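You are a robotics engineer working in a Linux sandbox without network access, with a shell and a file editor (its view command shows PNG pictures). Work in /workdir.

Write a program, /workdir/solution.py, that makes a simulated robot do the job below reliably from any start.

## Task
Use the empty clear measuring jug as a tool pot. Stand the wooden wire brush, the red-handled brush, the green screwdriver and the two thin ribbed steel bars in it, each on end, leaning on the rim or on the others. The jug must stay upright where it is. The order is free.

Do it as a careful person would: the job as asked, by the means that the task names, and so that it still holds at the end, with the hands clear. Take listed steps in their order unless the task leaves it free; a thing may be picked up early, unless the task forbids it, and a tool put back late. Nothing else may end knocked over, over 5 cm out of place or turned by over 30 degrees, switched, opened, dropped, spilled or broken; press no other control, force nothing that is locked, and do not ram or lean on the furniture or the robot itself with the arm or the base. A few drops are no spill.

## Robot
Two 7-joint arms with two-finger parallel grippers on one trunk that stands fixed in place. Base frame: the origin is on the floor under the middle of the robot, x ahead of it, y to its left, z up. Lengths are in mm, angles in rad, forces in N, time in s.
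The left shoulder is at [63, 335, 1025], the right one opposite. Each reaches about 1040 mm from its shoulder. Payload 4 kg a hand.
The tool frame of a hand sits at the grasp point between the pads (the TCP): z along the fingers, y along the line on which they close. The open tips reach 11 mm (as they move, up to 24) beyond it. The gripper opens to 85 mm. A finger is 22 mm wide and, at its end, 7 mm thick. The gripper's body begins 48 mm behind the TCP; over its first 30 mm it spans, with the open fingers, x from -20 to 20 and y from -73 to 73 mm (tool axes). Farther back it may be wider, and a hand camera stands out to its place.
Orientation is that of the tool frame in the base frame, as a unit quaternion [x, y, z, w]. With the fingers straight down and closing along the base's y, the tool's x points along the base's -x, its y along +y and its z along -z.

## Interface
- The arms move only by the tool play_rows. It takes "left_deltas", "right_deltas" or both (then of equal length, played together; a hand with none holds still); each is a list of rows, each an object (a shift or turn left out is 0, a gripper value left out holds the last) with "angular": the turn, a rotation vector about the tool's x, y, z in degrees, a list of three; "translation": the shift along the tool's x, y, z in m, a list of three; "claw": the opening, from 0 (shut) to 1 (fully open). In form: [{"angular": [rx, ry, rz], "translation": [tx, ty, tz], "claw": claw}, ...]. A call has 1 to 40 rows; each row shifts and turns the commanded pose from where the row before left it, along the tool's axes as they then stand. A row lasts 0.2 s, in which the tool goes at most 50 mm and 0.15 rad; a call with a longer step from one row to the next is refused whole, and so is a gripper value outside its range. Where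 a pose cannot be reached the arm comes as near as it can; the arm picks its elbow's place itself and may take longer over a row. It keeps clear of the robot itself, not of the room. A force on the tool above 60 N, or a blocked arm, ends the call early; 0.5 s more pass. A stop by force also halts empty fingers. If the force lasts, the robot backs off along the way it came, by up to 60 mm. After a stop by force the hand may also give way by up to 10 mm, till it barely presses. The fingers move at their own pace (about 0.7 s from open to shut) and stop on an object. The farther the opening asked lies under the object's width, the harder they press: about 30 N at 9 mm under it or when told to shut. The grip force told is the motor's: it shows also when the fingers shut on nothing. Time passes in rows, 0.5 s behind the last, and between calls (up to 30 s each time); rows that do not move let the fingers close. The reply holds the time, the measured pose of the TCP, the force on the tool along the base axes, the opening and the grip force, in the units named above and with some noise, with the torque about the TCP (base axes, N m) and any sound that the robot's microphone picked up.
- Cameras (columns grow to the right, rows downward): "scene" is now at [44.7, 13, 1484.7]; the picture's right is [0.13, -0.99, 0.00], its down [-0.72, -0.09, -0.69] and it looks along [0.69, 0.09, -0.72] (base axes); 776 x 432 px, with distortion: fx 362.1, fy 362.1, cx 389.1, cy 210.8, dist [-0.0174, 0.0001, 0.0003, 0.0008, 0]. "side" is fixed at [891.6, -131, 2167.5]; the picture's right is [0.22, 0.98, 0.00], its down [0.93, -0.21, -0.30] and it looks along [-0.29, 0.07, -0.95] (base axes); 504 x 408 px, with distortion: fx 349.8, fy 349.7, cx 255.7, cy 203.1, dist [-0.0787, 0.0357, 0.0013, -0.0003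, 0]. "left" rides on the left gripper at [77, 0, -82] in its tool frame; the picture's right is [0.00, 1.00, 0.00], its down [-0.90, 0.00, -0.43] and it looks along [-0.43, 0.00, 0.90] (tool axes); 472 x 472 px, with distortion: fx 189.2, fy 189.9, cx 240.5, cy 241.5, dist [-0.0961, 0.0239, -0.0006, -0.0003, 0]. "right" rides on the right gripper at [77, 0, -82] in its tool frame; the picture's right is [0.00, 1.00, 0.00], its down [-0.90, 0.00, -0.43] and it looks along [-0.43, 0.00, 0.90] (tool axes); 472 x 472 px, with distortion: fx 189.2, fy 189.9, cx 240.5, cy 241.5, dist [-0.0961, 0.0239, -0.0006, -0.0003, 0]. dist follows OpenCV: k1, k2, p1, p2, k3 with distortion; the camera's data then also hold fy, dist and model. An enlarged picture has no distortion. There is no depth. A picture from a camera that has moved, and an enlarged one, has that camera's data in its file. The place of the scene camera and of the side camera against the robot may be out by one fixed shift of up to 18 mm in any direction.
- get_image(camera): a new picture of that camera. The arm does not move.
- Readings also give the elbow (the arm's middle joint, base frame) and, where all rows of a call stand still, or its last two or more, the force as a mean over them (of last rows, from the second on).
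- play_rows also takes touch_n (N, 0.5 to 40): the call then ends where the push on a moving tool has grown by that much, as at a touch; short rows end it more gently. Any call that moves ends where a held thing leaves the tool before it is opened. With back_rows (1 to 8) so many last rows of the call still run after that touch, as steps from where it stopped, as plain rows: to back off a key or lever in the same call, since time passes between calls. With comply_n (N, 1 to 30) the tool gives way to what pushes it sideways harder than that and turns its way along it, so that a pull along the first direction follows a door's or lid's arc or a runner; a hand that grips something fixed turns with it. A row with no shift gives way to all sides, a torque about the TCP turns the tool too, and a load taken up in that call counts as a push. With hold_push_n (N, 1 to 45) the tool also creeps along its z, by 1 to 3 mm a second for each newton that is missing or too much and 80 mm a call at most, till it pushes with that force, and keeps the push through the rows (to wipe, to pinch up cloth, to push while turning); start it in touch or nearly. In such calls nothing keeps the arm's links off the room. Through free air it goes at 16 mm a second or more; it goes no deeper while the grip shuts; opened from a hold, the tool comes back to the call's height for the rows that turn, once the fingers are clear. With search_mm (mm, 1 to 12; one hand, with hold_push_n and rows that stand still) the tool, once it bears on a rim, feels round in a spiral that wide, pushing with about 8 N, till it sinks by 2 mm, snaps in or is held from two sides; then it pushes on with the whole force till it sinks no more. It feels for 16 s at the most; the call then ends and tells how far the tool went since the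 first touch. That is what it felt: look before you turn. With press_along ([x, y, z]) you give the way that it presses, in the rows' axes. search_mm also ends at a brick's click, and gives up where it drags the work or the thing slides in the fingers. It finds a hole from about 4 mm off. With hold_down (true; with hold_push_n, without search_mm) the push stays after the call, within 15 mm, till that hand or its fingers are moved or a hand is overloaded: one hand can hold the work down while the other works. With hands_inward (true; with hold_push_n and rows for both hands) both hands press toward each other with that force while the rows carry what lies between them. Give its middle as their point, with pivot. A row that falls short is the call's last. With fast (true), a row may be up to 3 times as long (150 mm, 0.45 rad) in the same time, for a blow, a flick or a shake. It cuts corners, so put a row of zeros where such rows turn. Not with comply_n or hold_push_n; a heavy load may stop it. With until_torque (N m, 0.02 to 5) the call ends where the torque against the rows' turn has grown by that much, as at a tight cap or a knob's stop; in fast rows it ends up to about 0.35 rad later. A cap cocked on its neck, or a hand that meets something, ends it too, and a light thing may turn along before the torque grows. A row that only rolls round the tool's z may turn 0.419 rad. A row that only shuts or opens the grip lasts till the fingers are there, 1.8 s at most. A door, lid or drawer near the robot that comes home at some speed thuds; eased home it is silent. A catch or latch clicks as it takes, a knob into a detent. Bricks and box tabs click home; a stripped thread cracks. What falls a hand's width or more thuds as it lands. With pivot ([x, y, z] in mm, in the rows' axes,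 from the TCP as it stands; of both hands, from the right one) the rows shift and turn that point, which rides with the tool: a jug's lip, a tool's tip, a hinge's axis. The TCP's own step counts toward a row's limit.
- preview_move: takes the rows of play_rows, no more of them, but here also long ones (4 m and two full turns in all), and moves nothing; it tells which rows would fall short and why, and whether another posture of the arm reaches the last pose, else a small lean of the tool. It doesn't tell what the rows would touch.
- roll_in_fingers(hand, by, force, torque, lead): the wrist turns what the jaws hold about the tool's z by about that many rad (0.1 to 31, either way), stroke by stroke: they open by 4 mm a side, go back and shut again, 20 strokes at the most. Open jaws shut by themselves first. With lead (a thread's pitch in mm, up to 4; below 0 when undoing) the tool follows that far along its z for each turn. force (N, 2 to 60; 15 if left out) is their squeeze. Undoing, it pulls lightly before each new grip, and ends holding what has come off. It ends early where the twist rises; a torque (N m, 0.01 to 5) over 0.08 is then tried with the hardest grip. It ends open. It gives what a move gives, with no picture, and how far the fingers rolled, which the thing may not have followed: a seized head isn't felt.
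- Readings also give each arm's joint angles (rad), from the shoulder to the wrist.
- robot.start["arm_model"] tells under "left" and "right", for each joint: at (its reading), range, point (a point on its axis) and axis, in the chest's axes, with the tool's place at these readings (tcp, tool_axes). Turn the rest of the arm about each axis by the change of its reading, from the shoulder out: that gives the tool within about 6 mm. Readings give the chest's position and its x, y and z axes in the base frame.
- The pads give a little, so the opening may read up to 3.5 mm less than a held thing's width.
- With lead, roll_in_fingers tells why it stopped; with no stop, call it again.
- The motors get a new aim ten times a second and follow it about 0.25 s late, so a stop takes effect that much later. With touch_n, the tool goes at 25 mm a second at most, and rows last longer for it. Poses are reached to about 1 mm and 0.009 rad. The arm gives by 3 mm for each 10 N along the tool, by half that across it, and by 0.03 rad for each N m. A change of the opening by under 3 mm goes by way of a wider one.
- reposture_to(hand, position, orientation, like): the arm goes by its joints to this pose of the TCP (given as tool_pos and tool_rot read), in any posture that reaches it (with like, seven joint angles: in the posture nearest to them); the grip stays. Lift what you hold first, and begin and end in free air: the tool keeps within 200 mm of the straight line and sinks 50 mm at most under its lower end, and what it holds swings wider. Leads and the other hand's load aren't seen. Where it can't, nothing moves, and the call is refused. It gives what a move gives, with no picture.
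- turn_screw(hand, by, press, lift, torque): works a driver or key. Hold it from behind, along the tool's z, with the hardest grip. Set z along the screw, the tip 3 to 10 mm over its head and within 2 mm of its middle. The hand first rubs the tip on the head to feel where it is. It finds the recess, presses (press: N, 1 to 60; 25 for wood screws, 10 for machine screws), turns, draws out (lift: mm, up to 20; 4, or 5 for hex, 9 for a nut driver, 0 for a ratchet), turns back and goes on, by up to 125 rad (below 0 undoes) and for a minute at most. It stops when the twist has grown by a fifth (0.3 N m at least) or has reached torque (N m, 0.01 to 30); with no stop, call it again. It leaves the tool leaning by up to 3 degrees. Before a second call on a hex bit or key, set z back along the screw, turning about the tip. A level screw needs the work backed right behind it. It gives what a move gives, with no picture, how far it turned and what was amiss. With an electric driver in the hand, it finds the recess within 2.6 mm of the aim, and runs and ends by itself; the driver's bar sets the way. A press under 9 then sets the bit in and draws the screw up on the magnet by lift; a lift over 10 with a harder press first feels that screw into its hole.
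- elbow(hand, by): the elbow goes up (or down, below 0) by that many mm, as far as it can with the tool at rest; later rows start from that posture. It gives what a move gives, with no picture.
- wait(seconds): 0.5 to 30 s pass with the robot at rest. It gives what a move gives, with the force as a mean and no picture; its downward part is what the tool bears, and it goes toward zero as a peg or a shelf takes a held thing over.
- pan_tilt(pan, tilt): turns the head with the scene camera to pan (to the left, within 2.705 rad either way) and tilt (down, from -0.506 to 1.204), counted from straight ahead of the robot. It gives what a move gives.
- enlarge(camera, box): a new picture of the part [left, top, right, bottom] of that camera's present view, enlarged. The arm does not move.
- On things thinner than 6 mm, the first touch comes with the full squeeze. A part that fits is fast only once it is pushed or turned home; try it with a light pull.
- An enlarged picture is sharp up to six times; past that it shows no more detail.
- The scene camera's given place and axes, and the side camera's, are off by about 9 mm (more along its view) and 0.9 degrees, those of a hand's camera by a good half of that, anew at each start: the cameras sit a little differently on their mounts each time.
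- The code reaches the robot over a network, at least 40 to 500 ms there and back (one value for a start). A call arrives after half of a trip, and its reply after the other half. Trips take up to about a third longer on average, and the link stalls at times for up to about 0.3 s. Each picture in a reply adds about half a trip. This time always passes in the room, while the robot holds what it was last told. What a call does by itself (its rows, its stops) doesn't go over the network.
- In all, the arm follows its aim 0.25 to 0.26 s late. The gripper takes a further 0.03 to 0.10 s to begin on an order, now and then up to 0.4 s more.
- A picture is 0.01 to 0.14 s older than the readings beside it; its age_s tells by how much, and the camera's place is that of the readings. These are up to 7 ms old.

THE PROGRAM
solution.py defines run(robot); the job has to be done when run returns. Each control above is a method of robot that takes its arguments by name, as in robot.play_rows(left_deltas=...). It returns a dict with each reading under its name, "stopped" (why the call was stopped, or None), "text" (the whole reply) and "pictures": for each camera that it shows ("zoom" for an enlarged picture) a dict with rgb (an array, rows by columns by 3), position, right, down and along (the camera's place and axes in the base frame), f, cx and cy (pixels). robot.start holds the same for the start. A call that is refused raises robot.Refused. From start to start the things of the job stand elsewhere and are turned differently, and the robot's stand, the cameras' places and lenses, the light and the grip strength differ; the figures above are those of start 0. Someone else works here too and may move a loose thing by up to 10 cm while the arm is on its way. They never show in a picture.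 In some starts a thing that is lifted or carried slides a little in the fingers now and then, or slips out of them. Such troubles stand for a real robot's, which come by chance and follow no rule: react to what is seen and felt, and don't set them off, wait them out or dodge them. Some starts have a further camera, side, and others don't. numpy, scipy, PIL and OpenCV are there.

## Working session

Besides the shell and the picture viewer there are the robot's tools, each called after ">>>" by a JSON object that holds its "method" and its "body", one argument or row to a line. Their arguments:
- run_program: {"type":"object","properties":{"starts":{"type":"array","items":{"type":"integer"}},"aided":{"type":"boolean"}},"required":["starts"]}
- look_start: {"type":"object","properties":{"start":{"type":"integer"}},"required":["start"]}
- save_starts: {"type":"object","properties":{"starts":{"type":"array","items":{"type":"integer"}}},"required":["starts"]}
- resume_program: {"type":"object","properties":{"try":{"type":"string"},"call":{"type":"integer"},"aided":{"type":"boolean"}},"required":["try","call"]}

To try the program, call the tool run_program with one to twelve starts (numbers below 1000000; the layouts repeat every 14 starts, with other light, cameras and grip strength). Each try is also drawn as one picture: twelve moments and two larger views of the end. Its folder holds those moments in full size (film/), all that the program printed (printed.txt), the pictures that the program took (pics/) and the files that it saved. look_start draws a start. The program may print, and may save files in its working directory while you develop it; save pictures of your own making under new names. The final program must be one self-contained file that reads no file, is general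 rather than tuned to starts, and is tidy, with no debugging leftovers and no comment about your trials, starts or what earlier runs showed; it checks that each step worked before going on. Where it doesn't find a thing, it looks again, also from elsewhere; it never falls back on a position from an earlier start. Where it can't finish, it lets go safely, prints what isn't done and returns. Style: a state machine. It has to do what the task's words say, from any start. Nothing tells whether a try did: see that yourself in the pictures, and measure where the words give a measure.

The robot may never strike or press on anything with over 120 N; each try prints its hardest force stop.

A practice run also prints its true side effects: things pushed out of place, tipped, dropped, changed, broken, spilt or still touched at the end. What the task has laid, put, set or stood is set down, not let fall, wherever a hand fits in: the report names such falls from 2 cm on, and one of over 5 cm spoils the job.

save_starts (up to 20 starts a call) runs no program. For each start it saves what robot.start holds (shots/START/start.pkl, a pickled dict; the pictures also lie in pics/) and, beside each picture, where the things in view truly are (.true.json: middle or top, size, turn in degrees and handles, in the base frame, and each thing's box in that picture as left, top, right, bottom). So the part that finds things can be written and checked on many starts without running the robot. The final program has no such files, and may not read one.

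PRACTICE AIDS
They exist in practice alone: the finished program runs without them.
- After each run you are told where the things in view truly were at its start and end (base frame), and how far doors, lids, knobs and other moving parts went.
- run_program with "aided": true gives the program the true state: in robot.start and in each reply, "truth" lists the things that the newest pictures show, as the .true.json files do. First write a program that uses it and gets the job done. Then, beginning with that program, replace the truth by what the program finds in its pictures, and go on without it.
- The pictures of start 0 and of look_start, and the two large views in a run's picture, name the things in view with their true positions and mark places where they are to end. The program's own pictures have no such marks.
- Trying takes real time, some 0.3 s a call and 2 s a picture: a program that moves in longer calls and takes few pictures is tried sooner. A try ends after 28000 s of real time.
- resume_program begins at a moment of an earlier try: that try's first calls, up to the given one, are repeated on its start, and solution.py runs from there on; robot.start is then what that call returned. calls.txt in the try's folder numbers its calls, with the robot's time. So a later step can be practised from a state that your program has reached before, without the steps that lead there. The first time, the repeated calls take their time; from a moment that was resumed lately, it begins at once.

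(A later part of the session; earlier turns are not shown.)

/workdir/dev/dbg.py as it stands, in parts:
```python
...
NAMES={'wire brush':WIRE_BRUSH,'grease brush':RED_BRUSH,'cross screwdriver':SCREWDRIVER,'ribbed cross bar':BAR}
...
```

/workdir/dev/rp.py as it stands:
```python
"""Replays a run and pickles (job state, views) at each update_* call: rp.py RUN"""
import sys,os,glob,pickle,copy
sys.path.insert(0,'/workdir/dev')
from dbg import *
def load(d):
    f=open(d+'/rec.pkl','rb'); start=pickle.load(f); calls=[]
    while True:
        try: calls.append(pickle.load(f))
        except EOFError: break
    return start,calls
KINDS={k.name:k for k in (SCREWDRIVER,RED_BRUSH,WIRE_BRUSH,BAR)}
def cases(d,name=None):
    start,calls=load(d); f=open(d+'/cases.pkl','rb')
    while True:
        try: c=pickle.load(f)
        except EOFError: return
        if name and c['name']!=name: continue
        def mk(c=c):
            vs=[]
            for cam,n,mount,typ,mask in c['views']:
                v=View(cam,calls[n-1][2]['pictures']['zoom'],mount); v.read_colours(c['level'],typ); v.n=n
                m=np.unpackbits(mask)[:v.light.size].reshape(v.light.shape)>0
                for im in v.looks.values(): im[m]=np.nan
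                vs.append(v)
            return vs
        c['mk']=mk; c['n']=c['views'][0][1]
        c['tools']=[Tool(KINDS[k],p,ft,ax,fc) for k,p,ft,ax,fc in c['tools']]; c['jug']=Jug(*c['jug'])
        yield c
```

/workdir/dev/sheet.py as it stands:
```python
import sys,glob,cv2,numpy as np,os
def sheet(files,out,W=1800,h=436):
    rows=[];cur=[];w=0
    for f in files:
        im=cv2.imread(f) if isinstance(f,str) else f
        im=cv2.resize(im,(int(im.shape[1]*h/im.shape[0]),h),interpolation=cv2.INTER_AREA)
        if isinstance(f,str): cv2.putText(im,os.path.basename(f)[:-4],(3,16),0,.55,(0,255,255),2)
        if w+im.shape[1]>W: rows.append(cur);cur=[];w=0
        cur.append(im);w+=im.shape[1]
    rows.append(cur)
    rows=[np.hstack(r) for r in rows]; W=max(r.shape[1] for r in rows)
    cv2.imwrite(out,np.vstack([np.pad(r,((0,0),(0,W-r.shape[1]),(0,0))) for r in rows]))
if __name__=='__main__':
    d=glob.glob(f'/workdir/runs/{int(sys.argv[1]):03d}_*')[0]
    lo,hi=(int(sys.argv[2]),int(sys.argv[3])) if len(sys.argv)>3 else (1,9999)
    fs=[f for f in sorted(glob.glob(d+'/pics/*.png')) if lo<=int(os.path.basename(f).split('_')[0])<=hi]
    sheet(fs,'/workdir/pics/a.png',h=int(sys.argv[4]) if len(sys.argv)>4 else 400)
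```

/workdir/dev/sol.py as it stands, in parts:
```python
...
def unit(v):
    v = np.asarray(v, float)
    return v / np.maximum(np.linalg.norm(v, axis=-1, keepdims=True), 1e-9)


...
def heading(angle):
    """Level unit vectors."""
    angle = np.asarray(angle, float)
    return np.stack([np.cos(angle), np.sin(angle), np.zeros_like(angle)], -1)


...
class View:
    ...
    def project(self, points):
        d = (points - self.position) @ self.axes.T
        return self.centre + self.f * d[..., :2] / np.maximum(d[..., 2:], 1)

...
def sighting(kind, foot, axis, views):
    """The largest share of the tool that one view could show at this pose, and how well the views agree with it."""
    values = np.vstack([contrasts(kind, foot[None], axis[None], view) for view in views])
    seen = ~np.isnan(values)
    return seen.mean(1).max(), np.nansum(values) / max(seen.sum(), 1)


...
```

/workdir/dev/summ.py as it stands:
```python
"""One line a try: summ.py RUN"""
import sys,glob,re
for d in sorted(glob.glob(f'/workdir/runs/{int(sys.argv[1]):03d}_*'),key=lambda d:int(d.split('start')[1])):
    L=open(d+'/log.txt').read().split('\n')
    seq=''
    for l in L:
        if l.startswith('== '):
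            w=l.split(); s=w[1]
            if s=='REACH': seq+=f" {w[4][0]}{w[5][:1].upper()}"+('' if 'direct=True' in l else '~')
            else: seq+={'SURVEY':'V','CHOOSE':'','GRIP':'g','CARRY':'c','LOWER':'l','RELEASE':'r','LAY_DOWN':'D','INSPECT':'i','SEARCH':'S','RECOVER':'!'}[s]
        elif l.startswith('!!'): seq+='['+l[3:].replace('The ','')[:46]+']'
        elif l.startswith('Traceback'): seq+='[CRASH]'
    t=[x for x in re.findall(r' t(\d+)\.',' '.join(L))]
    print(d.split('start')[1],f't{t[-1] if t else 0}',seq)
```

>>> {"method": "run_program", "body": {
  "starts": [0,2,3,4,5,6,7,8],
  "aided": true
}}

```text
start 0: the program ran to its end; ended at 604 s after 319 calls; force stops 0; side effects: none; picture: runs/011_start0/film.png
truly, at the start (base frame, mm): wire brush middle [728.0, -376.0, 920.0], turned 155.0 degrees; measuring jug middle [716.0, 77.0, 972.0], turned 2.0 degrees; grease brush middle [573.0, 475.0, 908.0], turned -80.0 degrees; cross screwdriver middle [817.0, 412.0, 915.0], turned 173.0 degrees; ribbed cross bar middle [649.0, -255.0, 904.0], turned 178.0 degrees; ribbed cross bar middle [603.0, -165.0, 904.0], turned 10.0 degrees
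truly, at the end (base frame, mm): wire brush middle [695.0, 40.0, 1036.0], turned -102.0 degrees; measuring jug middle [716.0, 76.0, 972.0], turned 2.0 degrees; grease brush middle [680.0, 107.0, 1012.0], turned 124.0 degrees; cross screwdriver middle [730.0, 93.0, 1005.0], turned -175.0 degrees; ribbed cross bar middle [646.0, 72.0, 1022.0], turned 174.0 degrees; ribbed cross bar middle [663.0, 56.0, 1020.0], turned -156.0 degrees; spattered gas nozzle middle [848.0, -140.0, 1022.0], turned 0.0 degrees; rebar offcut middle [735.0, 560.0, 912.0], turned -93.0 degrees; rebar offcut middle [757.0, 560.0, 912.0], turned -91.0 degrees; offcut tin middle [768.0, 560.0, 925.0], turned -90.0 degrees; rebar offcut middle [779.0, 560.0, 912.0], turned -89.0 degrees; rebar offcut middle [801.0, 560.0, 912.0], turned -87.0 degrees; bending pin middle [848.0, 170.0, 965.0], turned 0.0 degrees; steel test coupon middle [628.0, -500.0, 905.0], turned -80.0 degrees; left workbench drawer middle [695.0, 404.0, 778.0], slid to 0.0 (shut 0.0, open 415.0); steel test coupon middle [718.0, -500.0, 905.0], turned -97.0 degrees
truly, parts that move: left workbench drawer slides from 0 (shut) to 415 (open) mm: 0 at the start, 0 to 0 on the way, 0 at the end; vice jaw slides from 0 (shut) to 80 (open) mm: -0 at the start, -0 to -0 on the way, -0 at the end; vice screw bar turns from 0 (shut) to 200 (open) degrees: -0 at the start, -0 to -0 on the way, -0 at the end; parts scale tare button slides from 0 (shut) to 2 (open) mm: -0 at the start, -0 to -0 on the way, -0 at the end; right workbench drawer slides from 0 (shut) to 415 (open) mm: 0 at the start, 0 to 0 on the way, 0 at the end
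The steel bar didn't reach the jug's floor.
All five tools stand in the jug.

start 2: the program ran to its end; ended at 611 s after 369 calls; force stops 0; side effects: none; picture: runs/011_start2/film.png
truly, at the start (base frame, mm): wire brush middle [589.0, -485.0, 920.0], turned -79.0 degrees; measuring jug middle [713.0, 125.0, 972.0], turned 170.0 degrees; grease brush middle [681.0, 442.0, 908.0], turned -62.0 degrees; cross screwdriver middle [710.0, 276.0, 915.0], turned 165.0 degrees; ribbed cross bar middle [754.0, -309.0, 904.0], turned 121.0 degrees; ribbed cross bar middle [677.0, -109.0, 904.0], turned 175.0 degrees
truly, at the end (base frame, mm): wire brush middle [711.0, 90.0, 1036.0], turned -110.0 degrees; measuring jug middle [713.0, 125.0, 972.0], turned 170.0 degrees; grease brush middle [723.0, 158.0, 1012.0], turned 85.0 degrees; cross screwdriver middle [755.0, 131.0, 1003.0], turned -180.0 degrees; ribbed cross bar middle [695.0, 155.0, 1024.0], turned 103.0 degrees; ribbed cross bar middle [749.0, 80.0, 1026.0], turned -53.0 degrees; spattered gas nozzle middle [898.0, -140.0, 1022.0], turned 0.0 degrees; rebar offcut middle [785.0, 560.0, 912.0], turned -93.0 degrees; rebar offcut middle [807.0, 560.0, 912.0], turned -91.0 degrees; offcut tin middle [818.0, 560.0, 925.0], turned -90.0 degrees; rebar offcut middle [829.0, 560.0, 912.0], turned -89.0 degrees; rebar offcut middle [851.0, 560.0, 912.0], turned -87.0 degrees; left workbench drawer middle [745.0, 404.0, 778.0], slid to 0.0 (shut 0.0, open 415.0); vice jaw middle [558.0, 760.0, 970.0], slid to -0.0 (shut 0.0, open 80.0); bending pin middle [898.0, 70.0, 965.0], turned 0.0 degrees; bending pin middle [898.0, 170.0, 965.0], turned 0.0 degrees
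truly, parts that move: left workbench drawer slides from 0 (shut) to 415 (open) mm: 0 at the start, 0 to 0 on the way, 0 at the end; vice jaw slides from 0 (shut) to 80 (open) mm: -0 at the start, -0 to -0 on the way, -0 at the end; vice screw bar turns from 0 (shut) to 200 (open) degrees: -0 at the start, -0 to -0 on the way, -0 at the end; parts scale tare button slides from 0 (shut) to 2 (open) mm: -0 at the start, -0 to -0 on the way, -0 at the end; right workbench drawer slides from 0 (shut) to 415 (open) mm: 0 at the start, 0 to 0 on the way, 0 at the end; bench grinder switch turns from -7 (shut) to 7 (open) degrees: -7 at the start, -7 to -7 on the way, -7 at the end; bench grinder wheels turns from 0 (shut) to 180 (open) degrees: 0 at the start, 0 to 0 on the way, 0 at the end
The green screwdriver couldn't be gripped there.
The wire brush couldn't be gripped there.
All five tools stand in the jug.

start 3: the program ran to its end; ended at 659 s after 363 calls; force stops 0; side effects: none; picture: runs/011_start3/film.png
truly, at the start (base frame, mm): wire brush middle [669.0, -465.0, 920.0], turned -178.0 degrees; measuring jug middle [696.0, 44.0, 972.0], turned 35.0 degrees; grease brush middle [694.0, 316.0, 908.0], turned 84.0 degrees; cross screwdriver middle [813.0, 310.0, 915.0], turned 93.0 degrees; ribbed cross bar middle [721.0, -390.0, 904.0], turned -177.0 degrees; ribbed cross bar middle [668.0, -114.0, 904.0], turned -163.0 degrees
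truly, at the end (base frame, mm): wire brush middle [662.0, 7.0, 1034.0], turned -109.0 degrees; measuring jug middle [696.0, 44.0, 972.0], turned 35.0 degrees; grease brush middle [672.0, 74.0, 1013.0], turned 84.0 degrees; cross screwdriver middle [708.0, 50.0, 1004.0], turned 162.0 degrees; ribbed cross bar middle [657.0, 40.0, 1009.0], turned 172.0 degrees; ribbed cross bar middle [668.0, -114.0, 904.0], turned -163.0 degrees; spattered gas nozzle middle [898.0, -190.0, 1022.0], turned 0.0 degrees; rebar offcut middle [785.0, 510.0, 912.0], turned -93.0 degrees; rebar offcut middle [807.0, 510.0, 912.0], turned -91.0 degrees; offcut tin middle [818.0, 510.0, 925.0], turned -90.0 degrees; rebar offcut middle [829.0, 510.0, 912.0], turned -89.0 degrees; steel test coupon middle [678.0, -550.0, 905.0], turned -80.0 degrees; rebar offcut middle [851.0, 510.0, 912.0], turned -87.0 degrees; left workbench drawer middle [745.0, 354.0, 778.0], slid to 0.0 (shut 0.0, open 415.0); bending pin middle [898.0, 120.0, 965.0], turned 0.0 degrees; steel test coupon middle [768.0, -550.0, 905.0], turned -97.0 degrees
truly, parts that move: left workbench drawer slides from 0 (shut) to 415 (open) mm: 0 at the start, 0 to 0 on the way, 0 at the end; vice jaw slides from 0 (shut) to 80 (open) mm: -0 at the start, -0 to -0 on the way, -0 at the end; vice screw bar turns from 0 (shut) to 200 (open) degrees: -0 at the start, -0 to -0 on the way, -0 at the end; right workbench drawer slides from 0 (shut) to 415 (open) mm: 0 at the start, 0 to 0 on the way, 0 at the end; parts scale tare button slides from 0 (shut) to 2 (open) mm: -0 at the start, -0 to -0 on the way, -0 at the end; bench grinder switch turns from -7 (shut) to 7 (open) degrees: -7 at the start, -7 to -7 on the way, -7 at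 the end
The wire brush couldn't be gripped there.
The wire brush couldn't be gripped there.
The wire brush couldn't be gripped there.
Not done: not seen in the jug: steel bar.

start 4: the program ran to its end; ended at 1564 s after 904 calls; force stops 0; side effects: jug tipped; jug was pushed out of place; picture: runs/011_start4/film.png
truly, at the start (base frame, mm): wire brush middle [651.0, -405.0, 920.0], turned 165.0 degrees; measuring jug middle [785.0, -27.0, 972.0], turned -101.0 degrees; grease brush middle [682.0, 349.0, 908.0], turned -23.0 degrees; cross screwdriver middle [605.0, 8.0, 915.0], turned -101.0 degrees; ribbed cross bar middle [638.0, -271.0, 904.0], turned 170.0 degrees; ribbed cross bar middle [680.0, 3.0, 904.0], turned -94.0 degrees
truly, at the end (base frame, mm): wire brush middle [697.0, -71.0, 926.0], turned 160.0 degrees; measuring jug middle [773.0, 2.0, 948.0], turned -126.0 degrees; grease brush middle [723.0, 106.0, 933.0], turned -133.0 degrees; cross screwdriver middle [737.0, 44.0, 912.0], turned -49.0 degrees; ribbed cross bar middle [638.0, -271.0, 904.0], turned 170.0 degrees; ribbed cross bar middle [671.0, 6.0, 904.0], turned -91.0 degrees; spattered gas nozzle middle [898.0, -190.0, 1022.0], turned 0.0 degrees; bending pin middle [898.0, 120.0, 965.0], turned 0.0 degrees; rebar offcut middle [785.0, 510.0, 912.0], turned -93.0 degrees; rebar offcut middle [807.0, 510.0, 912.0], turned -91.0 degrees; offcut tin middle [818.0, 510.0, 925.0], turned -90.0 degrees; steel test coupon middle [678.0, -550.0, 905.0], turned -80.0 degrees; steel test coupon middle [768.0, -550.0, 905.0], turned -97.0 degrees; rebar offcut middle [829.0, 510.0, 912.0], turned -89.0 degrees; rebar offcut middle [851.0, 510.0, 912.0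], turned -87.0 degrees; parts scale tare button middle [942.0, -485.0, 919.0], slid to -0.0 (shut 0.0, open 2.0)
truly, parts that move: left workbench drawer slides from 0 (shut) to 415 (open) mm: 0 at the start, 0 to 0 on the way, 0 at the end; vice jaw slides from 0 (shut) to 80 (open) mm: -0 at the start, -0 to -0 on the way, -0 at the end; vice screw bar turns from 0 (shut) to 200 (open) degrees: -0 at the start, -0 to -0 on the way, -0 at the end; right workbench drawer slides from 0 (shut) to 415 (open) mm: 0 at the start, 0 to 0 on the way, 0 at the end; parts scale tare button slides from 0 (shut) to 2 (open) mm: -0 at the start, -0 to -0 on the way, -0 at the end; anti-spatter spray bottle trigger turns from 0 (shut) to 20 (open) degrees: -0 at the start, -0 to -0 on the way, -0 at the end
The wire brush didn't reach the jug's floor.
The wire brush didn't reach the jug's floor.
The wire brush didn't reach the jug's floor.
The wire brush didn't reach the jug's floor.
The red-handled brush couldn't be gripped there.
The red-handled brush couldn't be gripped there.
The green screwdriver couldn't be gripped there.
The red-handled brush didn't reach the jug's floor.
The red-handled brush didn't reach the jug's floor.
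The red-handled brush didn't reach the jug's floor.
The red-handled brush didn't reach the jug's floor.
The red-handled brush didn't reach the jug's floor.
The red-handled brush didn't reach the jug's floor.
The red-handled brush didn't reach the jug's floor.
The red-handled brush didn't reach the jug's floor.
The red-handled brush didn't reach the jug's floor.
The red-handled brush didn't reach the jug's floor.
The red-handled brush didn't reach the jug's floor.
The red-handled brush didn't reach the jug's floor.
The green screwdriver isn't where it was.
The red-handled brush didn't reach the jug's floor.
The red-handled brush didn't reach the jug's floor.
The red-handled brush didn't reach the jug's floor.
The red-handled brush didn't reach the jug's floor.
The red-handled brush isn't where it was.
Not done: not seen in the jug: green screwdriver, red-handled brush, wire brush, steel bar, steel bar.

start 5: the program ran to its end; ended at 943 s after 473 calls; force stops 0; side effects: none; picture: runs/011_start5/film.png
truly, at the start (base frame, mm): wire brush middle [665.0, -380.0, 920.0], turned -2.0 degrees; measuring jug middle [663.0, 1.0, 972.0], turned 124.0 degrees; grease brush middle [584.0, 255.0, 908.0], turned 94.0 degrees; cross screwdriver middle [821.0, 279.0, 915.0], turned 137.0 degrees; ribbed cross bar middle [738.0, -168.0, 904.0], turned 168.0 degrees; ribbed cross bar middle [700.0, -120.0, 904.0], turned 0.0 degrees
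truly, at the end (base frame, mm): wire brush middle [665.0, -380.0, 920.0], turned -2.0 degrees; measuring jug middle [663.0, 1.0, 972.0], turned 124.0 degrees; grease brush middle [663.0, 28.0, 1013.0], turned 101.0 degrees; cross screwdriver middle [698.0, -4.0, 1003.0], turned 178.0 degrees; ribbed cross bar middle [624.0, -19.0, 1026.0], turned -180.0 degrees; ribbed cross bar middle [700.0, -120.0, 904.0], turned 0.0 degrees; steel test coupon middle [678.0, -500.0, 905.0], turned -80.0 degrees; steel test coupon middle [768.0, -500.0, 905.0], turned -97.0 degrees; spattered gas nozzle middle [898.0, -140.0, 1022.0], turned 0.0 degrees; bending pin middle [898.0, 170.0, 965.0], turned 0.0 degrees; rebar offcut middle [785.0, 560.0, 912.0], turned -93.0 degrees; right workbench drawer middle [745.0, -404.0, 778.0], slid to 0.0 (shut 0.0, open 415.0); bending pin middle [898.0, 70.0, 965.0], turned 0.0 degrees; left workbench drawer middle [745.0, 404.0, 778.0], slid to 0.0 (shut 0.0, open 415.0); rebar offcut middle [807.0, 560.0, 912.0], turned -91.0 degrees; offcut tin middle [818.0, 560.0, 925.0], turned -90.0 degrees
truly, parts that move: left workbench drawer slides from 0 (shut) to 415 (open) mm: 0 at the start, 0 to 0 on the way, 0 at the end; vice jaw slides from 0 (shut) to 80 (open) mm: -0 at the start, -0 to -0 on the way, -0 at the end; vice screw bar turns from 0 (shut) to 200 (open) degrees: -0 at the start, -0 to -0 on the way, -0 at the end; parts scale tare button slides from 0 (shut) to 2 (open) mm: -0 at the start, -0 to -0 on the way, -0 at the end; right workbench drawer slides from 0 (shut) to 415 (open) mm: 0 at the start, 0 to 0 on the way, 0 at the end; anti-spatter spray bottle trigger turns from 0 (shut) to 20 (open) degrees: -0 at the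 start, -0 to -0 on the way, -0 at the end; bench grinder switch turns from -7 (shut) to 7 (open) degrees: -7 at the start, -7 to -7 on the way, -7 at the end; bench grinder wheels turns from 0 (shut) to 180 (open) degrees: 0 at the start, 0 to 0 on the way, 0 at the end
The green screwdriver couldn't be gripped there.
The wire brush isn't where it was.
The wire brush isn't where it was.
The wire brush isn't where it was.
The wire brush isn't where it was.
The wire brush couldn't be gripped there.
The wire brush couldn't be gripped there.
The wire brush couldn't be gripped there.
The wire brush isn't where it was.
The wire brush isn't where it was.
Not done: not seen in the jug: wire brush, steel bar.

start 6: the program ran to its end; ended at 272 s after 141 calls; force stops 0; side effects: none; picture: runs/011_start6/film.png
truly, at the start (base frame, mm): wire brush middle [652.0, -175.0, 920.0], turned 176.0 degrees; measuring jug middle [729.0, 6.0, 972.0], turned -4.0 degrees; grease brush middle [717.0, 319.0, 908.0], turned -18.0 degrees; cross screwdriver middle [553.0, 224.0, 915.0], turned 80.0 degrees; ribbed cross bar middle [625.0, -370.0, 904.0], turned 153.0 degrees; ribbed cross bar middle [650.0, -120.0, 904.0], turned 0.0 degrees
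truly, at the end (base frame, mm): wire brush middle [652.0, -175.0, 920.0], turned 176.0 degrees; measuring jug middle [729.0, 6.0, 972.0], turned -3.0 degrees; grease brush middle [726.0, 321.0, 908.0], turned -19.0 degrees; cross screwdriver middle [739.0, 0.0, 1004.0], turned 156.0 degrees; ribbed cross bar middle [625.0, -370.0, 904.0], turned 153.0 degrees; ribbed cross bar middle [650.0, -120.0, 904.0], turned 0.0 degrees; spattered gas nozzle middle [848.0, -140.0, 1022.0], turned 0.0 degrees; bending pin middle [848.0, 170.0, 965.0], turned 0.0 degrees; steel test coupon middle [628.0, -500.0, 905.0], turned -80.0 degrees; steel test coupon middle [718.0, -500.0, 905.0], turned -97.0 degrees; rebar offcut middle [735.0, 560.0, 912.0], turned -93.0 degrees; bending pin middle [848.0, 70.0, 965.0], turned 0.0 degrees; rebar offcut middle [757.0, 560.0, 912.0], turned -91.0 degrees; offcut tin middle [768.0, 560.0, 925.0], turned -90.0 degrees; parts scale tare button middle [892.0, -435.0, 919.0], slid to -0.0 (shut 0.0, open 2.0); rebar offcut middle [779.0, 560.0, 912.0], turned -89.0 degrees
truly, parts that move: left workbench drawer slides from 0 (shut) to 415 (open) mm: 0 at the start, 0 to 0 on the way, 0 at the end; vice jaw slides from 0 (shut) to 80 (open) mm: -0 at the start, -0 to -0 on the way, -0 at the end; vice screw bar turns from 0 (shut) to 200 (open) degrees: -0 at the start, -0 to -0 on the way, -0 at the end; parts scale tare button slides from 0 (shut) to 2 (open) mm: -0 at the start, -0 to -0 on the way, -0 at the end; right workbench drawer slides from 0 (shut) to 415 (open) mm: 0 at the start, 0 to 0 on the way, 0 at the end
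A move was cut short: it found no way there; nothing moved
The green screwdriver isn't where it was.
The red-handled brush slipped out of the fingers.
A move was cut short: the hand fell short
A move was cut short: the hand fell short
A move was cut short: the hand fell short
A move was cut short: the hand fell short
A move was cut short: the hand fell short
A move was cut short: the hand fell short
A move was cut short: the hand fell short
A move was cut short: the hand fell short
A move was cut short: the hand fell short
A move was cut short: the hand fell short
A move was cut short: the hand fell short
Not done: not seen in the jug: red-handled brush, wire brush, steel bar, steel bar.

start 7: the program ran to its end; ended at 1100 s after 569 calls; force stops 0; side effects: none; picture: runs/011_start7/film.png
truly, at the start (base frame, mm): wire brush middle [722.0, -362.0, 920.0], turned 166.0 degrees; measuring jug middle [694.0, 84.0, 972.0], turned 95.0 degrees; grease brush middle [651.0, 369.0, 908.0], turned 77.0 degrees; cross screwdriver middle [869.0, 280.0, 915.0], turned 52.0 degrees; ribbed cross bar middle [672.0, -232.0, 904.0], turned 10.0 degrees; ribbed cross bar middle [641.0, -107.0, 904.0], turned 14.0 degrees
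truly, at the end (base frame, mm): wire brush middle [722.0, -362.0, 920.0], turned 166.0 degrees; measuring jug middle [694.0, 84.0, 972.0], turned 95.0 degrees; grease brush middle [689.0, 106.0, 1013.0], turned 104.0 degrees; cross screwdriver middle [714.0, 51.0, 1004.0], turned 133.0 degrees; ribbed cross bar middle [672.0, -232.0, 904.0], turned 10.0 degrees; ribbed cross bar middle [641.0, -107.0, 904.0], turned 14.0 degrees; spattered gas nozzle middle [898.0, -190.0, 1022.0], turned 0.0 degrees; rebar offcut middle [785.0, 510.0, 912.0], turned -93.0 degrees; rebar offcut middle [807.0, 510.0, 912.0], turned -91.0 degrees; offcut tin middle [818.0, 510.0, 925.0], turned -90.0 degrees; rebar offcut middle [829.0, 510.0, 912.0], turned -89.0 degrees; rebar offcut middle [851.0, 510.0, 912.0], turned -87.0 degrees; vice jaw middle [558.0, 710.0, 970.0], slid to -0.0 (shut 0.0, open 80.0); left workbench drawer middle [745.0, 354.0, 778.0], slid to 0.0 (shut 0.0, open 415.0); steel test coupon middle [678.0, -550.0, 905.0], turned -80.0 degrees; vice screw bar middle [483.0, 710.0, 946.0], turned to -0.0 degrees (shut 0.0, open 200.0)
truly, parts that move: left workbench drawer slides from 0 (shut) to 415 (open) mm: 0 at the start, 0 to 0 on the way, 0 at the end; vice jaw slides from 0 (shut) to 80 (open) mm: -0 at the start, -0 to -0 on the way, -0 at the end; vice screw bar turns from 0 (shut) to 200 (open) degrees: -0 at the start, -0 to -0 on the way, -0 at the end; right workbench drawer slides from 0 (shut) to 415 (open) mm: 0 at the start, 0 to 0 on the way, 0 at the end; parts scale tare button slides from 0 (shut) to 2 (open) mm: -0 at the start, -0 to -0 on the way, -0 at the end
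The red-handled brush couldn't be gripped there.
The wire brush couldn't be gripped there.
The wire brush couldn't be gripped there.
The wire brush couldn't be gripped there.
The wire brush couldn't be gripped there.
The wire brush couldn't be gripped there.
The wire brush couldn't be gripped there.
The wire brush couldn't be gripped there.
The wire brush couldn't be gripped there.
The wire brush couldn't be gripped there.
Not done: not seen in the jug: wire brush, steel bar, steel bar.

start 8: the program ran to its end; ended at 1256 s after 652 calls; force stops 0; side effects: none; picture: runs/011_start8/film.png
truly, at the start (base frame, mm): wire brush middle [750.0, -414.0, 920.0], turned 171.0 degrees; measuring jug middle [744.0, -7.0, 972.0], turned 81.0 degrees; grease brush middle [842.0, 309.0, 908.0], turned 169.0 degrees; cross screwdriver middle [703.0, 151.0, 915.0], turned -13.0 degrees; ribbed cross bar middle [832.0, -258.0, 904.0], turned 170.0 degrees; ribbed cross bar middle [656.0, -147.0, 904.0], turned -172.0 degrees
truly, at the end (base frame, mm): wire brush middle [750.0, -414.0, 920.0], turned 171.0 degrees; measuring jug middle [744.0, -7.0, 972.0], turned 81.0 degrees; grease brush middle [735.0, 16.0, 1012.0], turned 103.0 degrees; cross screwdriver middle [759.0, -39.0, 1004.0], turned 138.0 degrees; ribbed cross bar middle [832.0, -258.0, 904.0], turned 170.0 degrees; ribbed cross bar middle [695.0, -28.0, 1026.0], turned 179.0 degrees; spattered gas nozzle middle [898.0, -190.0, 1022.0], turned 0.0 degrees; steel test coupon middle [678.0, -550.0, 905.0], turned -80.0 degrees; bending pin middle [898.0, 120.0, 965.0], turned 0.0 degrees; steel test coupon middle [768.0, -550.0, 905.0], turned -97.0 degrees; rebar offcut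 middle [785.0, 510.0, 912.0], turned -93.0 degrees; rebar offcut middle [807.0, 510.0, 912.0], turned -91.0 degrees; offcut tin middle [818.0, 510.0, 925.0], turned -90.0 degrees; rebar offcut middle [829.0, 510.0, 912.0], turned -89.0 degrees; rebar offcut middle [851.0, 510.0, 912.0], turned -87.0 degrees; left workbench drawer middle [745.0, 354.0, 778.0], slid to 0.0 (shut 0.0, open 415.0)
truly, parts that move: left workbench drawer slides from 0 (shut) to 415 (open) mm: 0 at the start, 0 to 0 on the way, 0 at the end; vice jaw slides from 0 (shut) to 80 (open) mm: -0 at the start, -0 to -0 on the way, -0 at the end; vice screw bar turns from 0 (shut) to 200 (open) degrees: -0 at the start, -0 to -0 on the way, -0 at the end; right workbench drawer slides from 0 (shut) to 415 (open) mm: 0 at the start, 0 to 0 on the way, 0 at the end; parts scale tare button slides from 0 (shut) to 2 (open) mm: -0 at the start, -0 to -0 on the way, -0 at the end; bench grinder switch turns from -7 (shut) to 7 (open) degrees: -7 at the start, -7 to -7 on the way, -7 at the end
The red-handled brush slipped out of the fingers.
The wire brush couldn't be gripped there.
The wire brush couldn't be gripped there.
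The wire brush couldn't be gripped there.
The wire brush couldn't be gripped there.
The wire brush couldn't be gripped there.
The wire brush couldn't be gripped there.
The wire brush couldn't be gripped there.
The wire brush couldn't be gripped there.
The wire brush couldn't be gripped there.
Not done: not seen in the jug: wire brush, steel bar.
```

```bash
cd /workdir/dev; python summ.py 11 | sed 's/couldn.t be gripped there./X/g; s/didn.t reach the jug.s floor./FL/g; s/A move was cut short: //g' | cut -c1-420; cd ../runs/011_start4; awk '/== REACH.*wire/{c++} c==1' log.txt | head -60 | cut -c1-190
```

```text
0 t603 V lG~gD lGgclri lRgclri rWgclri rSgclri rSgcl[steel bar FL]cD rSgclri[All five tools stand in the jug.]
2 t610 V lG~g[green screwdriver X]SiS lGgclri lRgclri rWg[wire brush X]SiS rWgclri rSgclri rSgclri[All five tools stand in the jug.]
3 t658 V lGgclri lRgclriS rWg[wire brush X]S rWg[wire brush X]S rWg[wire brush X]S rWgclri rSgclri[Not done: not seen in the jug: steel bar.]
4 t1564 V lGgclri lRgclri rW~gD rWgcl[wire brush FL]cl[wire brush FL]cl[wire brush FL]cl[wire brush FL]D rWgclriSiSiS lRg[red-handled brush X]Si lRg[red-handled brush X]Si lGg[green screwdriver X]Si lRgcl[red-handled brush FLcl[red-handled brush FLcl[red-handled brush FLcl[red-handled brush FLD lRgcl[red-handled brush FLcl[red-handled brush FLcl[red-handled brush FLcl[red-handled brush FLD lRgcl[red-handled brush FLc
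5 t935 V lG~gD lGg[green screwdriver X]S lGgclri lRgclri rW[wire brush isn't where it was.]S rW[wire brush isn't where it was.]S rW[wire brush isn't where it was.] rW[wire brush isn't where it was.]S rWg[wire brush X]S rWg[wire brush X]S rWg[wire brush X]S rW[wire brush isn't where it was.] rW[wire brush isn't where it was.] rSgclriS[Not done: not seen in the jug: wire brush, ste]
6 t271 V lGgc[it found no way there; n]!D lG[green screwdriver isn't where it was.] lGgclri lR~g[red-handled brush slipped out of the fingers.]![the hand fell short]![the hand fell short]![the hand fell short]![the hand fell short]![the hand fell short]![the hand fell short]![the hand fell short]![the hand fell short]![the hand fell short]![the hand fell short]![the hand fell short][Not done: not seen in the jug: red
7 t1100 V lGgclri lRg[red-handled brush X]S lRgclri rWg[wire brush X]S rWg[wire brush X]S rWg[wire brush X]S rWg[wire brush X]S rWg[wire brush X]S rWg[wire brush X]S rWg[wire brush X]S rWg[wire brush X]S rWg[wire brush X]S[Not done: not seen in the jug: wire brush, ste]
8 t1255 V lGgclri lR~gD lRg[red-handled brush slipped out of the fingers.]!S lRgclri rWg[wire brush X]S rWg[wire brush X]S rWg[wire brush X]S rWg[wire brush X]S rWg[wire brush X]S rWg[wire brush X]S rWg[wire brush X]S rWg[wire brush X]S rWg[wire brush X]S rS~gD rSgclri[Not done: not seen in the jug: wire brush, ste]
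== REACH t222.3 cpu39 right wire brush Grasp(s=165, slant=90, roll=0, flip=1, spare=30) direct=False
   124 play1 t226.5 r p[ 707.5 -311.9 1151.1] F0.3 w59.3 q[-0.5  0.9 -0.1  0.9 -1.2  1.7  1.8]
   125 repo t228.3 r p[ 677.9 -300.1 1083. ] F1.2 w59.3 q[-0.4  0.8 -0.1  0.9 -0.8  1.6  2. ] dq0.03
   126 repo t230.1 r p[ 648.9 -315.4 1030.6] F0.6 w59.3 q[-0.4  0.8 -0.2  1.  -0.5  1.5  2.3] dq0.00
   127 repo t231.9 r p[ 630.  -352.2 1001.9] F1.4 w59.3 q[-0.3  0.7 -0.2  1.  -0.2  1.5  2.6] dq0.00
   128 repo t233.6 r p[ 628.3 -399.1 1004.3] F0.4 w59.3 q[-0.2  0.7 -0.3  1.1  0.2  1.4  2.9] dq0.01
  lying wire :bench c[ 663.9 -407.6  930.8] yaw165 err[12.9 -2.6 10.8] z[900.0, 940.0] seen1.00/0.92
  lying steel:bench c[ 640.5 -271.2  904.5] yaw170 err[ 2.5 -0.2  0.5] z[900.0, 907.0] seen1.00/0.97
== GRIP t233.6 cpu40
   131 play2 t235.4 r p[ 633.  -398.6 1005. ] F0.7 w59.3 q[-0.2  0.7 -0.3  1.   0.2  1.5  2.9]
   132 play16 t239.2 r p[ 633.5 -398.7  943.9] F0.6 w59.3 q[-0.2  0.7 -0.3  1.1  0.2  1.3  2.9]
   133 play7 t241.2 r p[ 632.  -399.7  936.5] F1.1 w59.3 q[-0.3  0.7 -0.3  1.2  0.2  1.3  2.9]
   134 play2 t242.2 r p[ 633.6 -398.1  935.9] F0.9 w59.3 q[-0.2  0.7 -0.3  1.2  0.2  1.3  2.9]
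   136 play1 t243.7 r p[ 633.6 -398.2  936.1] F0.7 w29.6 q[-0.2  0.7 -0.3  1.2  0.2  1.3  2.9]
   137 play8 t245.9 r p[ 633.8 -397.4 1006.7] F1.6 w29.6 q[-0.2  0.7 -0.3  1.   0.2  1.5  2.9]
== LAY_DOWN t245.9 cpu40
  hold wire :hand foot[  -1.4 -427.2   94.4] 88@165 err[ 6.5 -2.2  9.1] z[970.0, 1011.0] seen0.57/0.83
  hold s 165->159 slant 90.1->87.7 same=False
   140 repo t249.6 r p[ 651.4 -399.1 1020.5] F1.6 w29.6 q[-0.2  0.7 -0.2  0.9  0.1  1.5  2.2] dq0.02
   141 repo t252.5 r p[ 668.4 -400.6 1035.4] F2.0 w29.6 q[-0.2  0.7 -0.2  0.9  0.1  1.5  1.4] dq0.04
   142 repo t255.3 r p[ 668.8 -403.3 1033.1] F1.8 w29.6 q[-0.2  0.7 -0.1  0.8  0.1  1.5  0.7] dq0.04
   143 repo t258.2 r p[ 669.3 -406.2 1031.8] F0.6 w29.6 q[-0.2  0.7 -0.1  0.8  0.1  1.5  0. ] dq0.02
   144 repo t261.1 r p[ 677.9 -407.1 1028.6] F0.8 w29.6 q[-0.2  0.8 -0.1  0.8  0.   1.6 -0.7] dq0.02
   145 repo t264.0 r p[ 686.3 -408.  1025.7] F0.7 w29.6 q[-0.2  0.8 -0.1  0.7  0.   1.6 -1.5] dq0.01
   146 repo t266.8 r p[ 697.5 -408.8 1016.7] F1.6 w29.6 q[-0.1  0.8 -0.   0.6  0.   1.6 -2.2] dq0.01
   147 repo t269.7 r p[ 707.9 -407.4 1007. ] F1.8 w29.6 q[-0.1  0.9  0.   0.6 -0.   1.6 -2.9] dq0.01
   148 play16 t273.5 r p[ 708.5 -408.   946. ] F0.9 w29.6 q[-0.1  0.9  0.   0.8 -0.   1.4 -2.9]
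   149 play23 t276.0 r p[ 708.4 -408.   936. ] F1.9 w29.6 q[-0.1  0.9  0.   0.8 -0.   1.4 -2.9] STOP stopped in row 9 (right hand): the force on the tool changed by as muc
   150 play1 t277.4 r p[ 709.1 -407.8  935.9] F0.6 w48.0 q[-0.1  0.9  0.   0.8 -0.   1.4 -2.9]
   151 play9 t279.8 r p[ 707.3 -407.9 1005.8] F1.1 w48.0 q[-0.1  0.9  0.   0.6 -0.   1.6 -2.9]
== CHOOSE t279.8 cpu41
```

```bash
cd /workdir/runs/011_start7; awk '/== REACH.*wire/{c++} c==1' log.txt | head -24 | cut -c1-170; cd ../011_start2;  awk '/== REACH.*green/{c++} c==1' log.txt | grep -A12 lying| head -18 | cut -c1-170; cd ../011_start7;  awk '/== REACH.*red-/{c++} c==1' log.txt | grep -A12 lying| head -12 | cut -c1-170
```

```text
== REACH t282.2 cpu41 right wire brush Grasp(s=205, slant=75, roll=0, flip=1, spare=30) direct=True
   144 play1 t287.4 r p[ 614.1 -229.6 1152.2] F0.5 w59.1 q[-0.4  0.6 -0.   1.4 -1.2  1.5  2. ]
   145 repo t289.4 r p[ 596.4 -228.9 1071.9] F1.0 w59.1 q[-0.3  0.6 -0.   1.4 -0.9  1.4  2.2] dq0.00
   146 repo t291.3 r p[ 595.4 -261.  1018.8] F1.4 w59.1 q[-0.2  0.5  0.   1.4 -0.6  1.3  2.4] dq0.02
   147 repo t293.1 r p[ 616.6 -305.8 1000.7] F0.8 w59.1 q[-0.1  0.5 -0.   1.3 -0.2  1.2  2.6] dq0.00
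   148 repo t295.0 r p[ 658.8 -344.3 1003.3] F0.9 w59.1 q[ 0.   0.5 -0.   1.3  0.1  1.   2.8] dq0.02
  lying wire :bench c[ 731.7 -363.4  933.3] yaw165 err[ 9.7 -1.4 13.3] z[900.0, 940.0] seen1.00/0.97
  lying steel:bench c[ 675.5 -231.4  904.4] yaw-169 err[3.5 0.6 0.4] z[900.0, 907.0] seen1.00/1.00
== GRIP t295.0 cpu42
   151 play2 t297.2 r p[ 660.6 -343.7 1008. ] F0.3 w59.1 q[-0.   0.5 -0.   1.3  0.1  1.1  2.8]
   152 play16 t301.1 r p[ 661.6 -344.9  946.7] F1.1 w59.1 q[-0.   0.6 -0.   1.4  0.1  0.9  2.8]
   153 play7 t303.3 r p[ 660.3 -344.7  938.4] F1.5 w59.1 q[-0.   0.6 -0.   1.4  0.1  0.9  2.8]
   154 play2 t304.4 r p[ 660.2 -344.6  938.7] F1.6 w59.1 q[-0.   0.6 -0.   1.4  0.1  0.9  2.8]
!! The wire brush couldn't be gripped there.
   156 play8 t307.1 r p[ 661.5 -344.5 1008.1] F1.5 w59.1 q[-0.   0.5 -0.   1.3  0.1  1.1  2.8]
== SEARCH t307.1 cpu42
   157 repo t309.1 r p[ 615.7 -305.6 1004.6] F0.6 w59.1 q[-0.1  0.5 -0.1  1.3 -0.2  1.2  2.6] dq0.06
   158 repo t311.0 r p[ 592.8 -260.  1021.4] F1.2 w59.1 q[-0.2  0.5 -0.   1.4 -0.6  1.3  2.4] dq0.01
   159 repo t312.9 r p[ 594.5 -228.9 1074.3] F0.8 w59.1 q[-0.3  0.6 -0.   1.4 -0.9  1.4  2.2] dq0.01
   160 repo t314.8 r p[ 614.5 -229.2 1151.5] F0.9 w59.1 q[-0.4  0.6 -0.   1.4 -1.2  1.5  2. ] dq0.03
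  jug True val2.34 shift[-0.6  1. ] err[-0.8  0.8] yaw95.0 z[900.0, 1045.0]
  lying wire :bench c[ 732.9 -363.6  928.2] yaw165 err[10.9 -1.6  8.2] z[900.0, 940.0] seen1.00/0.75
  lying steel:bench c[ 669.5 -230.3  904.9] yaw-169 err[-2.5  1.7  0.9] z[900.0, 907.0] seen1.00/0.79
  lying steel:bench c[ 644.  -105.3  903.7] yaw16 err[ 3.   1.7 -0.3] z[900.0, 907.0] seen1.00/0.74
  lying green:bench c[708.9 277.1 913. ] yaw-16 err[-1.1  1.1 -2. ] z[900.0, 931.0] seen1.00/0.79
  lying red-h:bench c[675.2 441.5 909.2] yaw-60 err[-5.8 -0.5  1.2] z[900.0, 917.0] seen0.84/1.00
== GRIP t93.9 cpu24
   47 play2 t96.1 l p[740.7 268.2 995.7] F0.6 w59.3 q[ 0.1  1.  -0.   0.4  0.   1.6  0.2]
   48 play16 t99.9 l p[740.  267.8 935. ] F0.9 w59.3 q[ 0.1  1.  -0.   0.7  0.   1.4  0.2]
   49 play18 t103.5 l p[740.  269.  919.8] F0.4 w59.3 q[ 0.1  1.  -0.   0.7  0.   1.4  0.2] STOP stopped in row 15 (left hand): the force on the tool changed by as muc
   50 play2 t104.5 l p[739.4 267.8 926. ] F0.4 w59.3 q[ 0.1  1.  -0.   0.7  0.   1.4  0.2]
!! The green screwdriver couldn't be gripped there.
   52 play8 t106.8 l p[738.6 267.4 995.3] F1.3 w59.3 q[ 0.1  1.  -0.   0.5  0.   1.6  0.2]
== SEARCH t106.8 cpu25
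   53 repo t108.8 l p[700.1 331.7 993. ] F0.2 w59.3 q[-0.1  0.9 -0.   0.6 -0.2  1.7  0.6] dq0.03
   54 repo t110.8 l p[ 672.7  346.3 1021.4] F0.7 w59.3 q[-0.3  0.9 -0.   0.7 -0.5  1.8  1. ] dq0.03
   55 repo t112.8 l p[ 657.   371.5 1076.8] F1.4 w59.3 q[-0.5  0.9 -0.   0.8 -0.9  1.8  1.4] dq0.01
   56 repo t114.8 l p[ 645.4  422.2 1150.7] F1.2 w59.3 q[-0.7  0.9 -0.1  0.9 -1.1  1.9  1.8] dq0.06
--
  lying green:bench c[662.8 309.  909.1] yaw-19 err[ 3.8 -0.  -5.9] z[900.0, 931.0] seen1.00/0.65
  lying red-h:bench c[680.1 444.2 909.2] yaw-58 err[-0.9  2.2  1.2] z[900.0, 917.0] seen1.00/0.83
  lying wire :None c[ 589.8 -481.4  924.3] yaw-79 err[0.8 3.6 4.3] z[900.0, 940.0] seen1.00/0.47
  lying red-h:bench c[651.6 366.3 910.7] yaw77 err[ 0.6 -2.7  2.7] z[900.0, 917.0] seen1.00/0.93
== GRIP t180.7 cpu32
   88 play2 t182.7 l p[668.2 437.5 993.8] F0.5 w80.9 q[-0.3  0.9  0.   0.6 -0.2  1.7 -1.1]
   89 play16 t186.7 l p[668.1 436.5 934.3] F1.4 w80.9 q[-0.3  0.9  0.   0.8 -0.2  1.5 -1.1]
   90 play8 t189.0 l p[668.5 438.  924.9] F0.5 w80.9 q[-0.3  0.9  0.   0.8 -0.2  1.5 -1.1]
   91 play2 t190.1 l p[668.7 436.9 925.1] F0.7 w80.9 q[-0.3  0.9 -0.   0.8 -0.2  1.5 -1.1]
!! The red-handled brush couldn't be gripped there.
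   93 play8 t192.8 l p[667.4 436.  995.9] F1.5 w80.9 q[-0.3  0.9  0.   0.6 -0.2  1.7 -1.1]
== SEARCH t192.8 cpu32
   94 repo t196.0 l p[ 640.4  405.5 1009.6] F0.6 w80.9 q[-0.4  0.9 -0.   0.8 -0.4  1.7 -0.3] dq0.03
   95 repo t199.1 l p[ 623.6  378.9 1043. ] F1.0 w80.9 q[-0.4  0.8  0.   0.9 -0.7  1.7  0.4] dq0.01
   96 repo t202.2 l p[ 615.4  364.9 1092.2] F0.4 w80.9 q[-0.5  0.8 -0.   1.  -0.9  1.7  1.2] dq0.03
```

```bash
cd /workdir/dev; cat > t_grip.py <<'E'
from rp import *
from sheet import sheet
ims=[]
for d,n in (('011_start7',155),('011_start2',51),('011_start7',92),('011_start4',135)):
    start,calls=load('/workdir/runs/'+d)
    ims.append(calls[n-1][2]['pictures']['zoom']['rgb'][...,::-1].copy())
for d,n in (('011_start7',149),('011_start2',45),('011_start7',86),('011_start7',150)):
    ims.append(f'/workdir/runs/{d}/ov_{n:03d}.jpg')
sheet(ims,'/workdir/pics/a.png',1700,340)
E
python t_grip.py
```

```text
(no output)
```

View /workdir/pics/a.png

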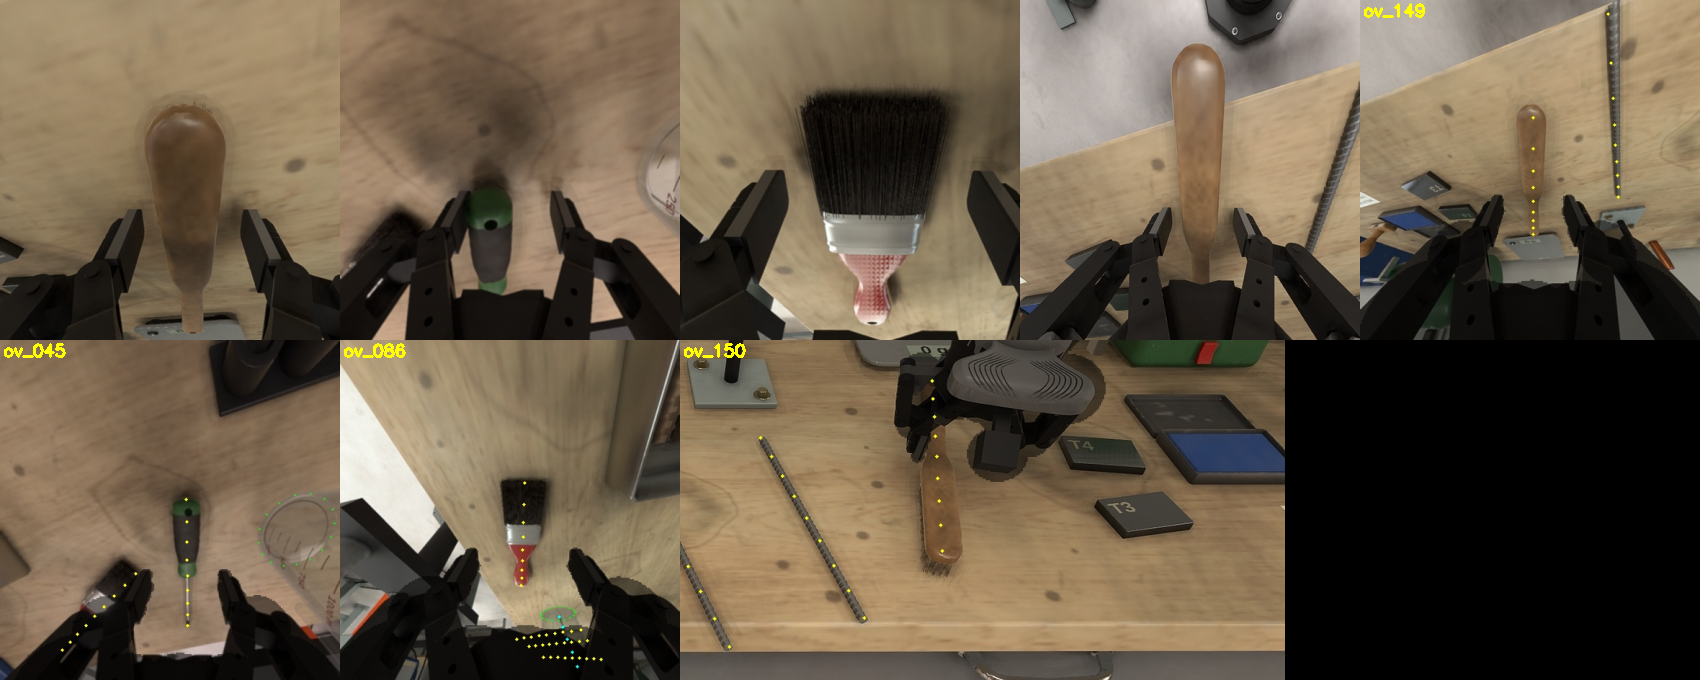

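```bash
cd /workdir/dev; cat >> rp.py <<'E'
def true_lying(truth,kind):
    out=[]
    for t in truth:
        if NAMES.get(t['name']) is kind and t['foot_top_z'][1]<945:
            c=np.array(t['centre']); a=heading(np.radians(t['yaw']))
            if t.get('handles'):
                s=np.sign((c-t['handles'][0])@a); a=a*s*(-1 if kind is SCREWDRIVER else 1)
            c[2]=900+(32 if kind is WIRE_BRUSH else kind.rest[0]); a=unit(a+UP*kind.slope)
            out.append((c-a*kind.length/2,a))
    return out
E
cat > t_wire.py <<'E'
from rp import *
from sheet import sheet
ims=[]
for d,pick in (('011_start5',(0,1,2)),('011_start8',(0,)),('011_start3',(0,))):
    k=0
    for c in cases('/workdir/runs/'+d,'lying'):
        if len(c['views'])!=2 or c['views'][0][0]!='right': continue
        if k in pick:
            for v in c['mk']():
                (f,a),=true_lying(c['truth'],WIRE_BRUSH)
                uv=v.project(f+np.outer([0,266],a)); m=uv.mean(0); r=max(np.ptp(uv,axis=0).max()*.62,60)
                x0,y0=np.maximum(m-r,0).astype(int); x1,y1=(m+r).astype(int)
                im=v.rgb[...,::-1].copy(); am=np.dstack([np.nan_to_num(v.looks['amber'],nan=.3)*255]*3).astype(np.uint8)
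                for p in uv: cv2.circle(am,tuple(p.round().astype(int)),2,(0,0,255),-1)
                print(d,v.n,v.camera,np.round(sighting(WIRE_BRUSH,f,a,[v]),2))
                if v.camera!='scene' or k==0: ims+=[im[y0:y1,x0:x1],am[y0:y1,x0:x1]]
        k+=1
        if k>max(pick): break
sheet(ims,'/workdir/pics/a.png',1700,260)
E
python t_wire.py
```

```text
011_start5 167 right [1.  0.2]
011_start5 168 scene [0.9 0.9]
011_start5 183 right [1.  0.2]
011_start5 184 scene [0.9 0.9]
011_start5 227 right [1.  0.2]
011_start5 228 scene [0.9 0.9]
011_start8 170 right [1.  0.8]
011_start8 171 scene [0.5 0.7]
011_start3 133 right [1.  0.8]
011_start3 134 scene [0.9 0.8]
```

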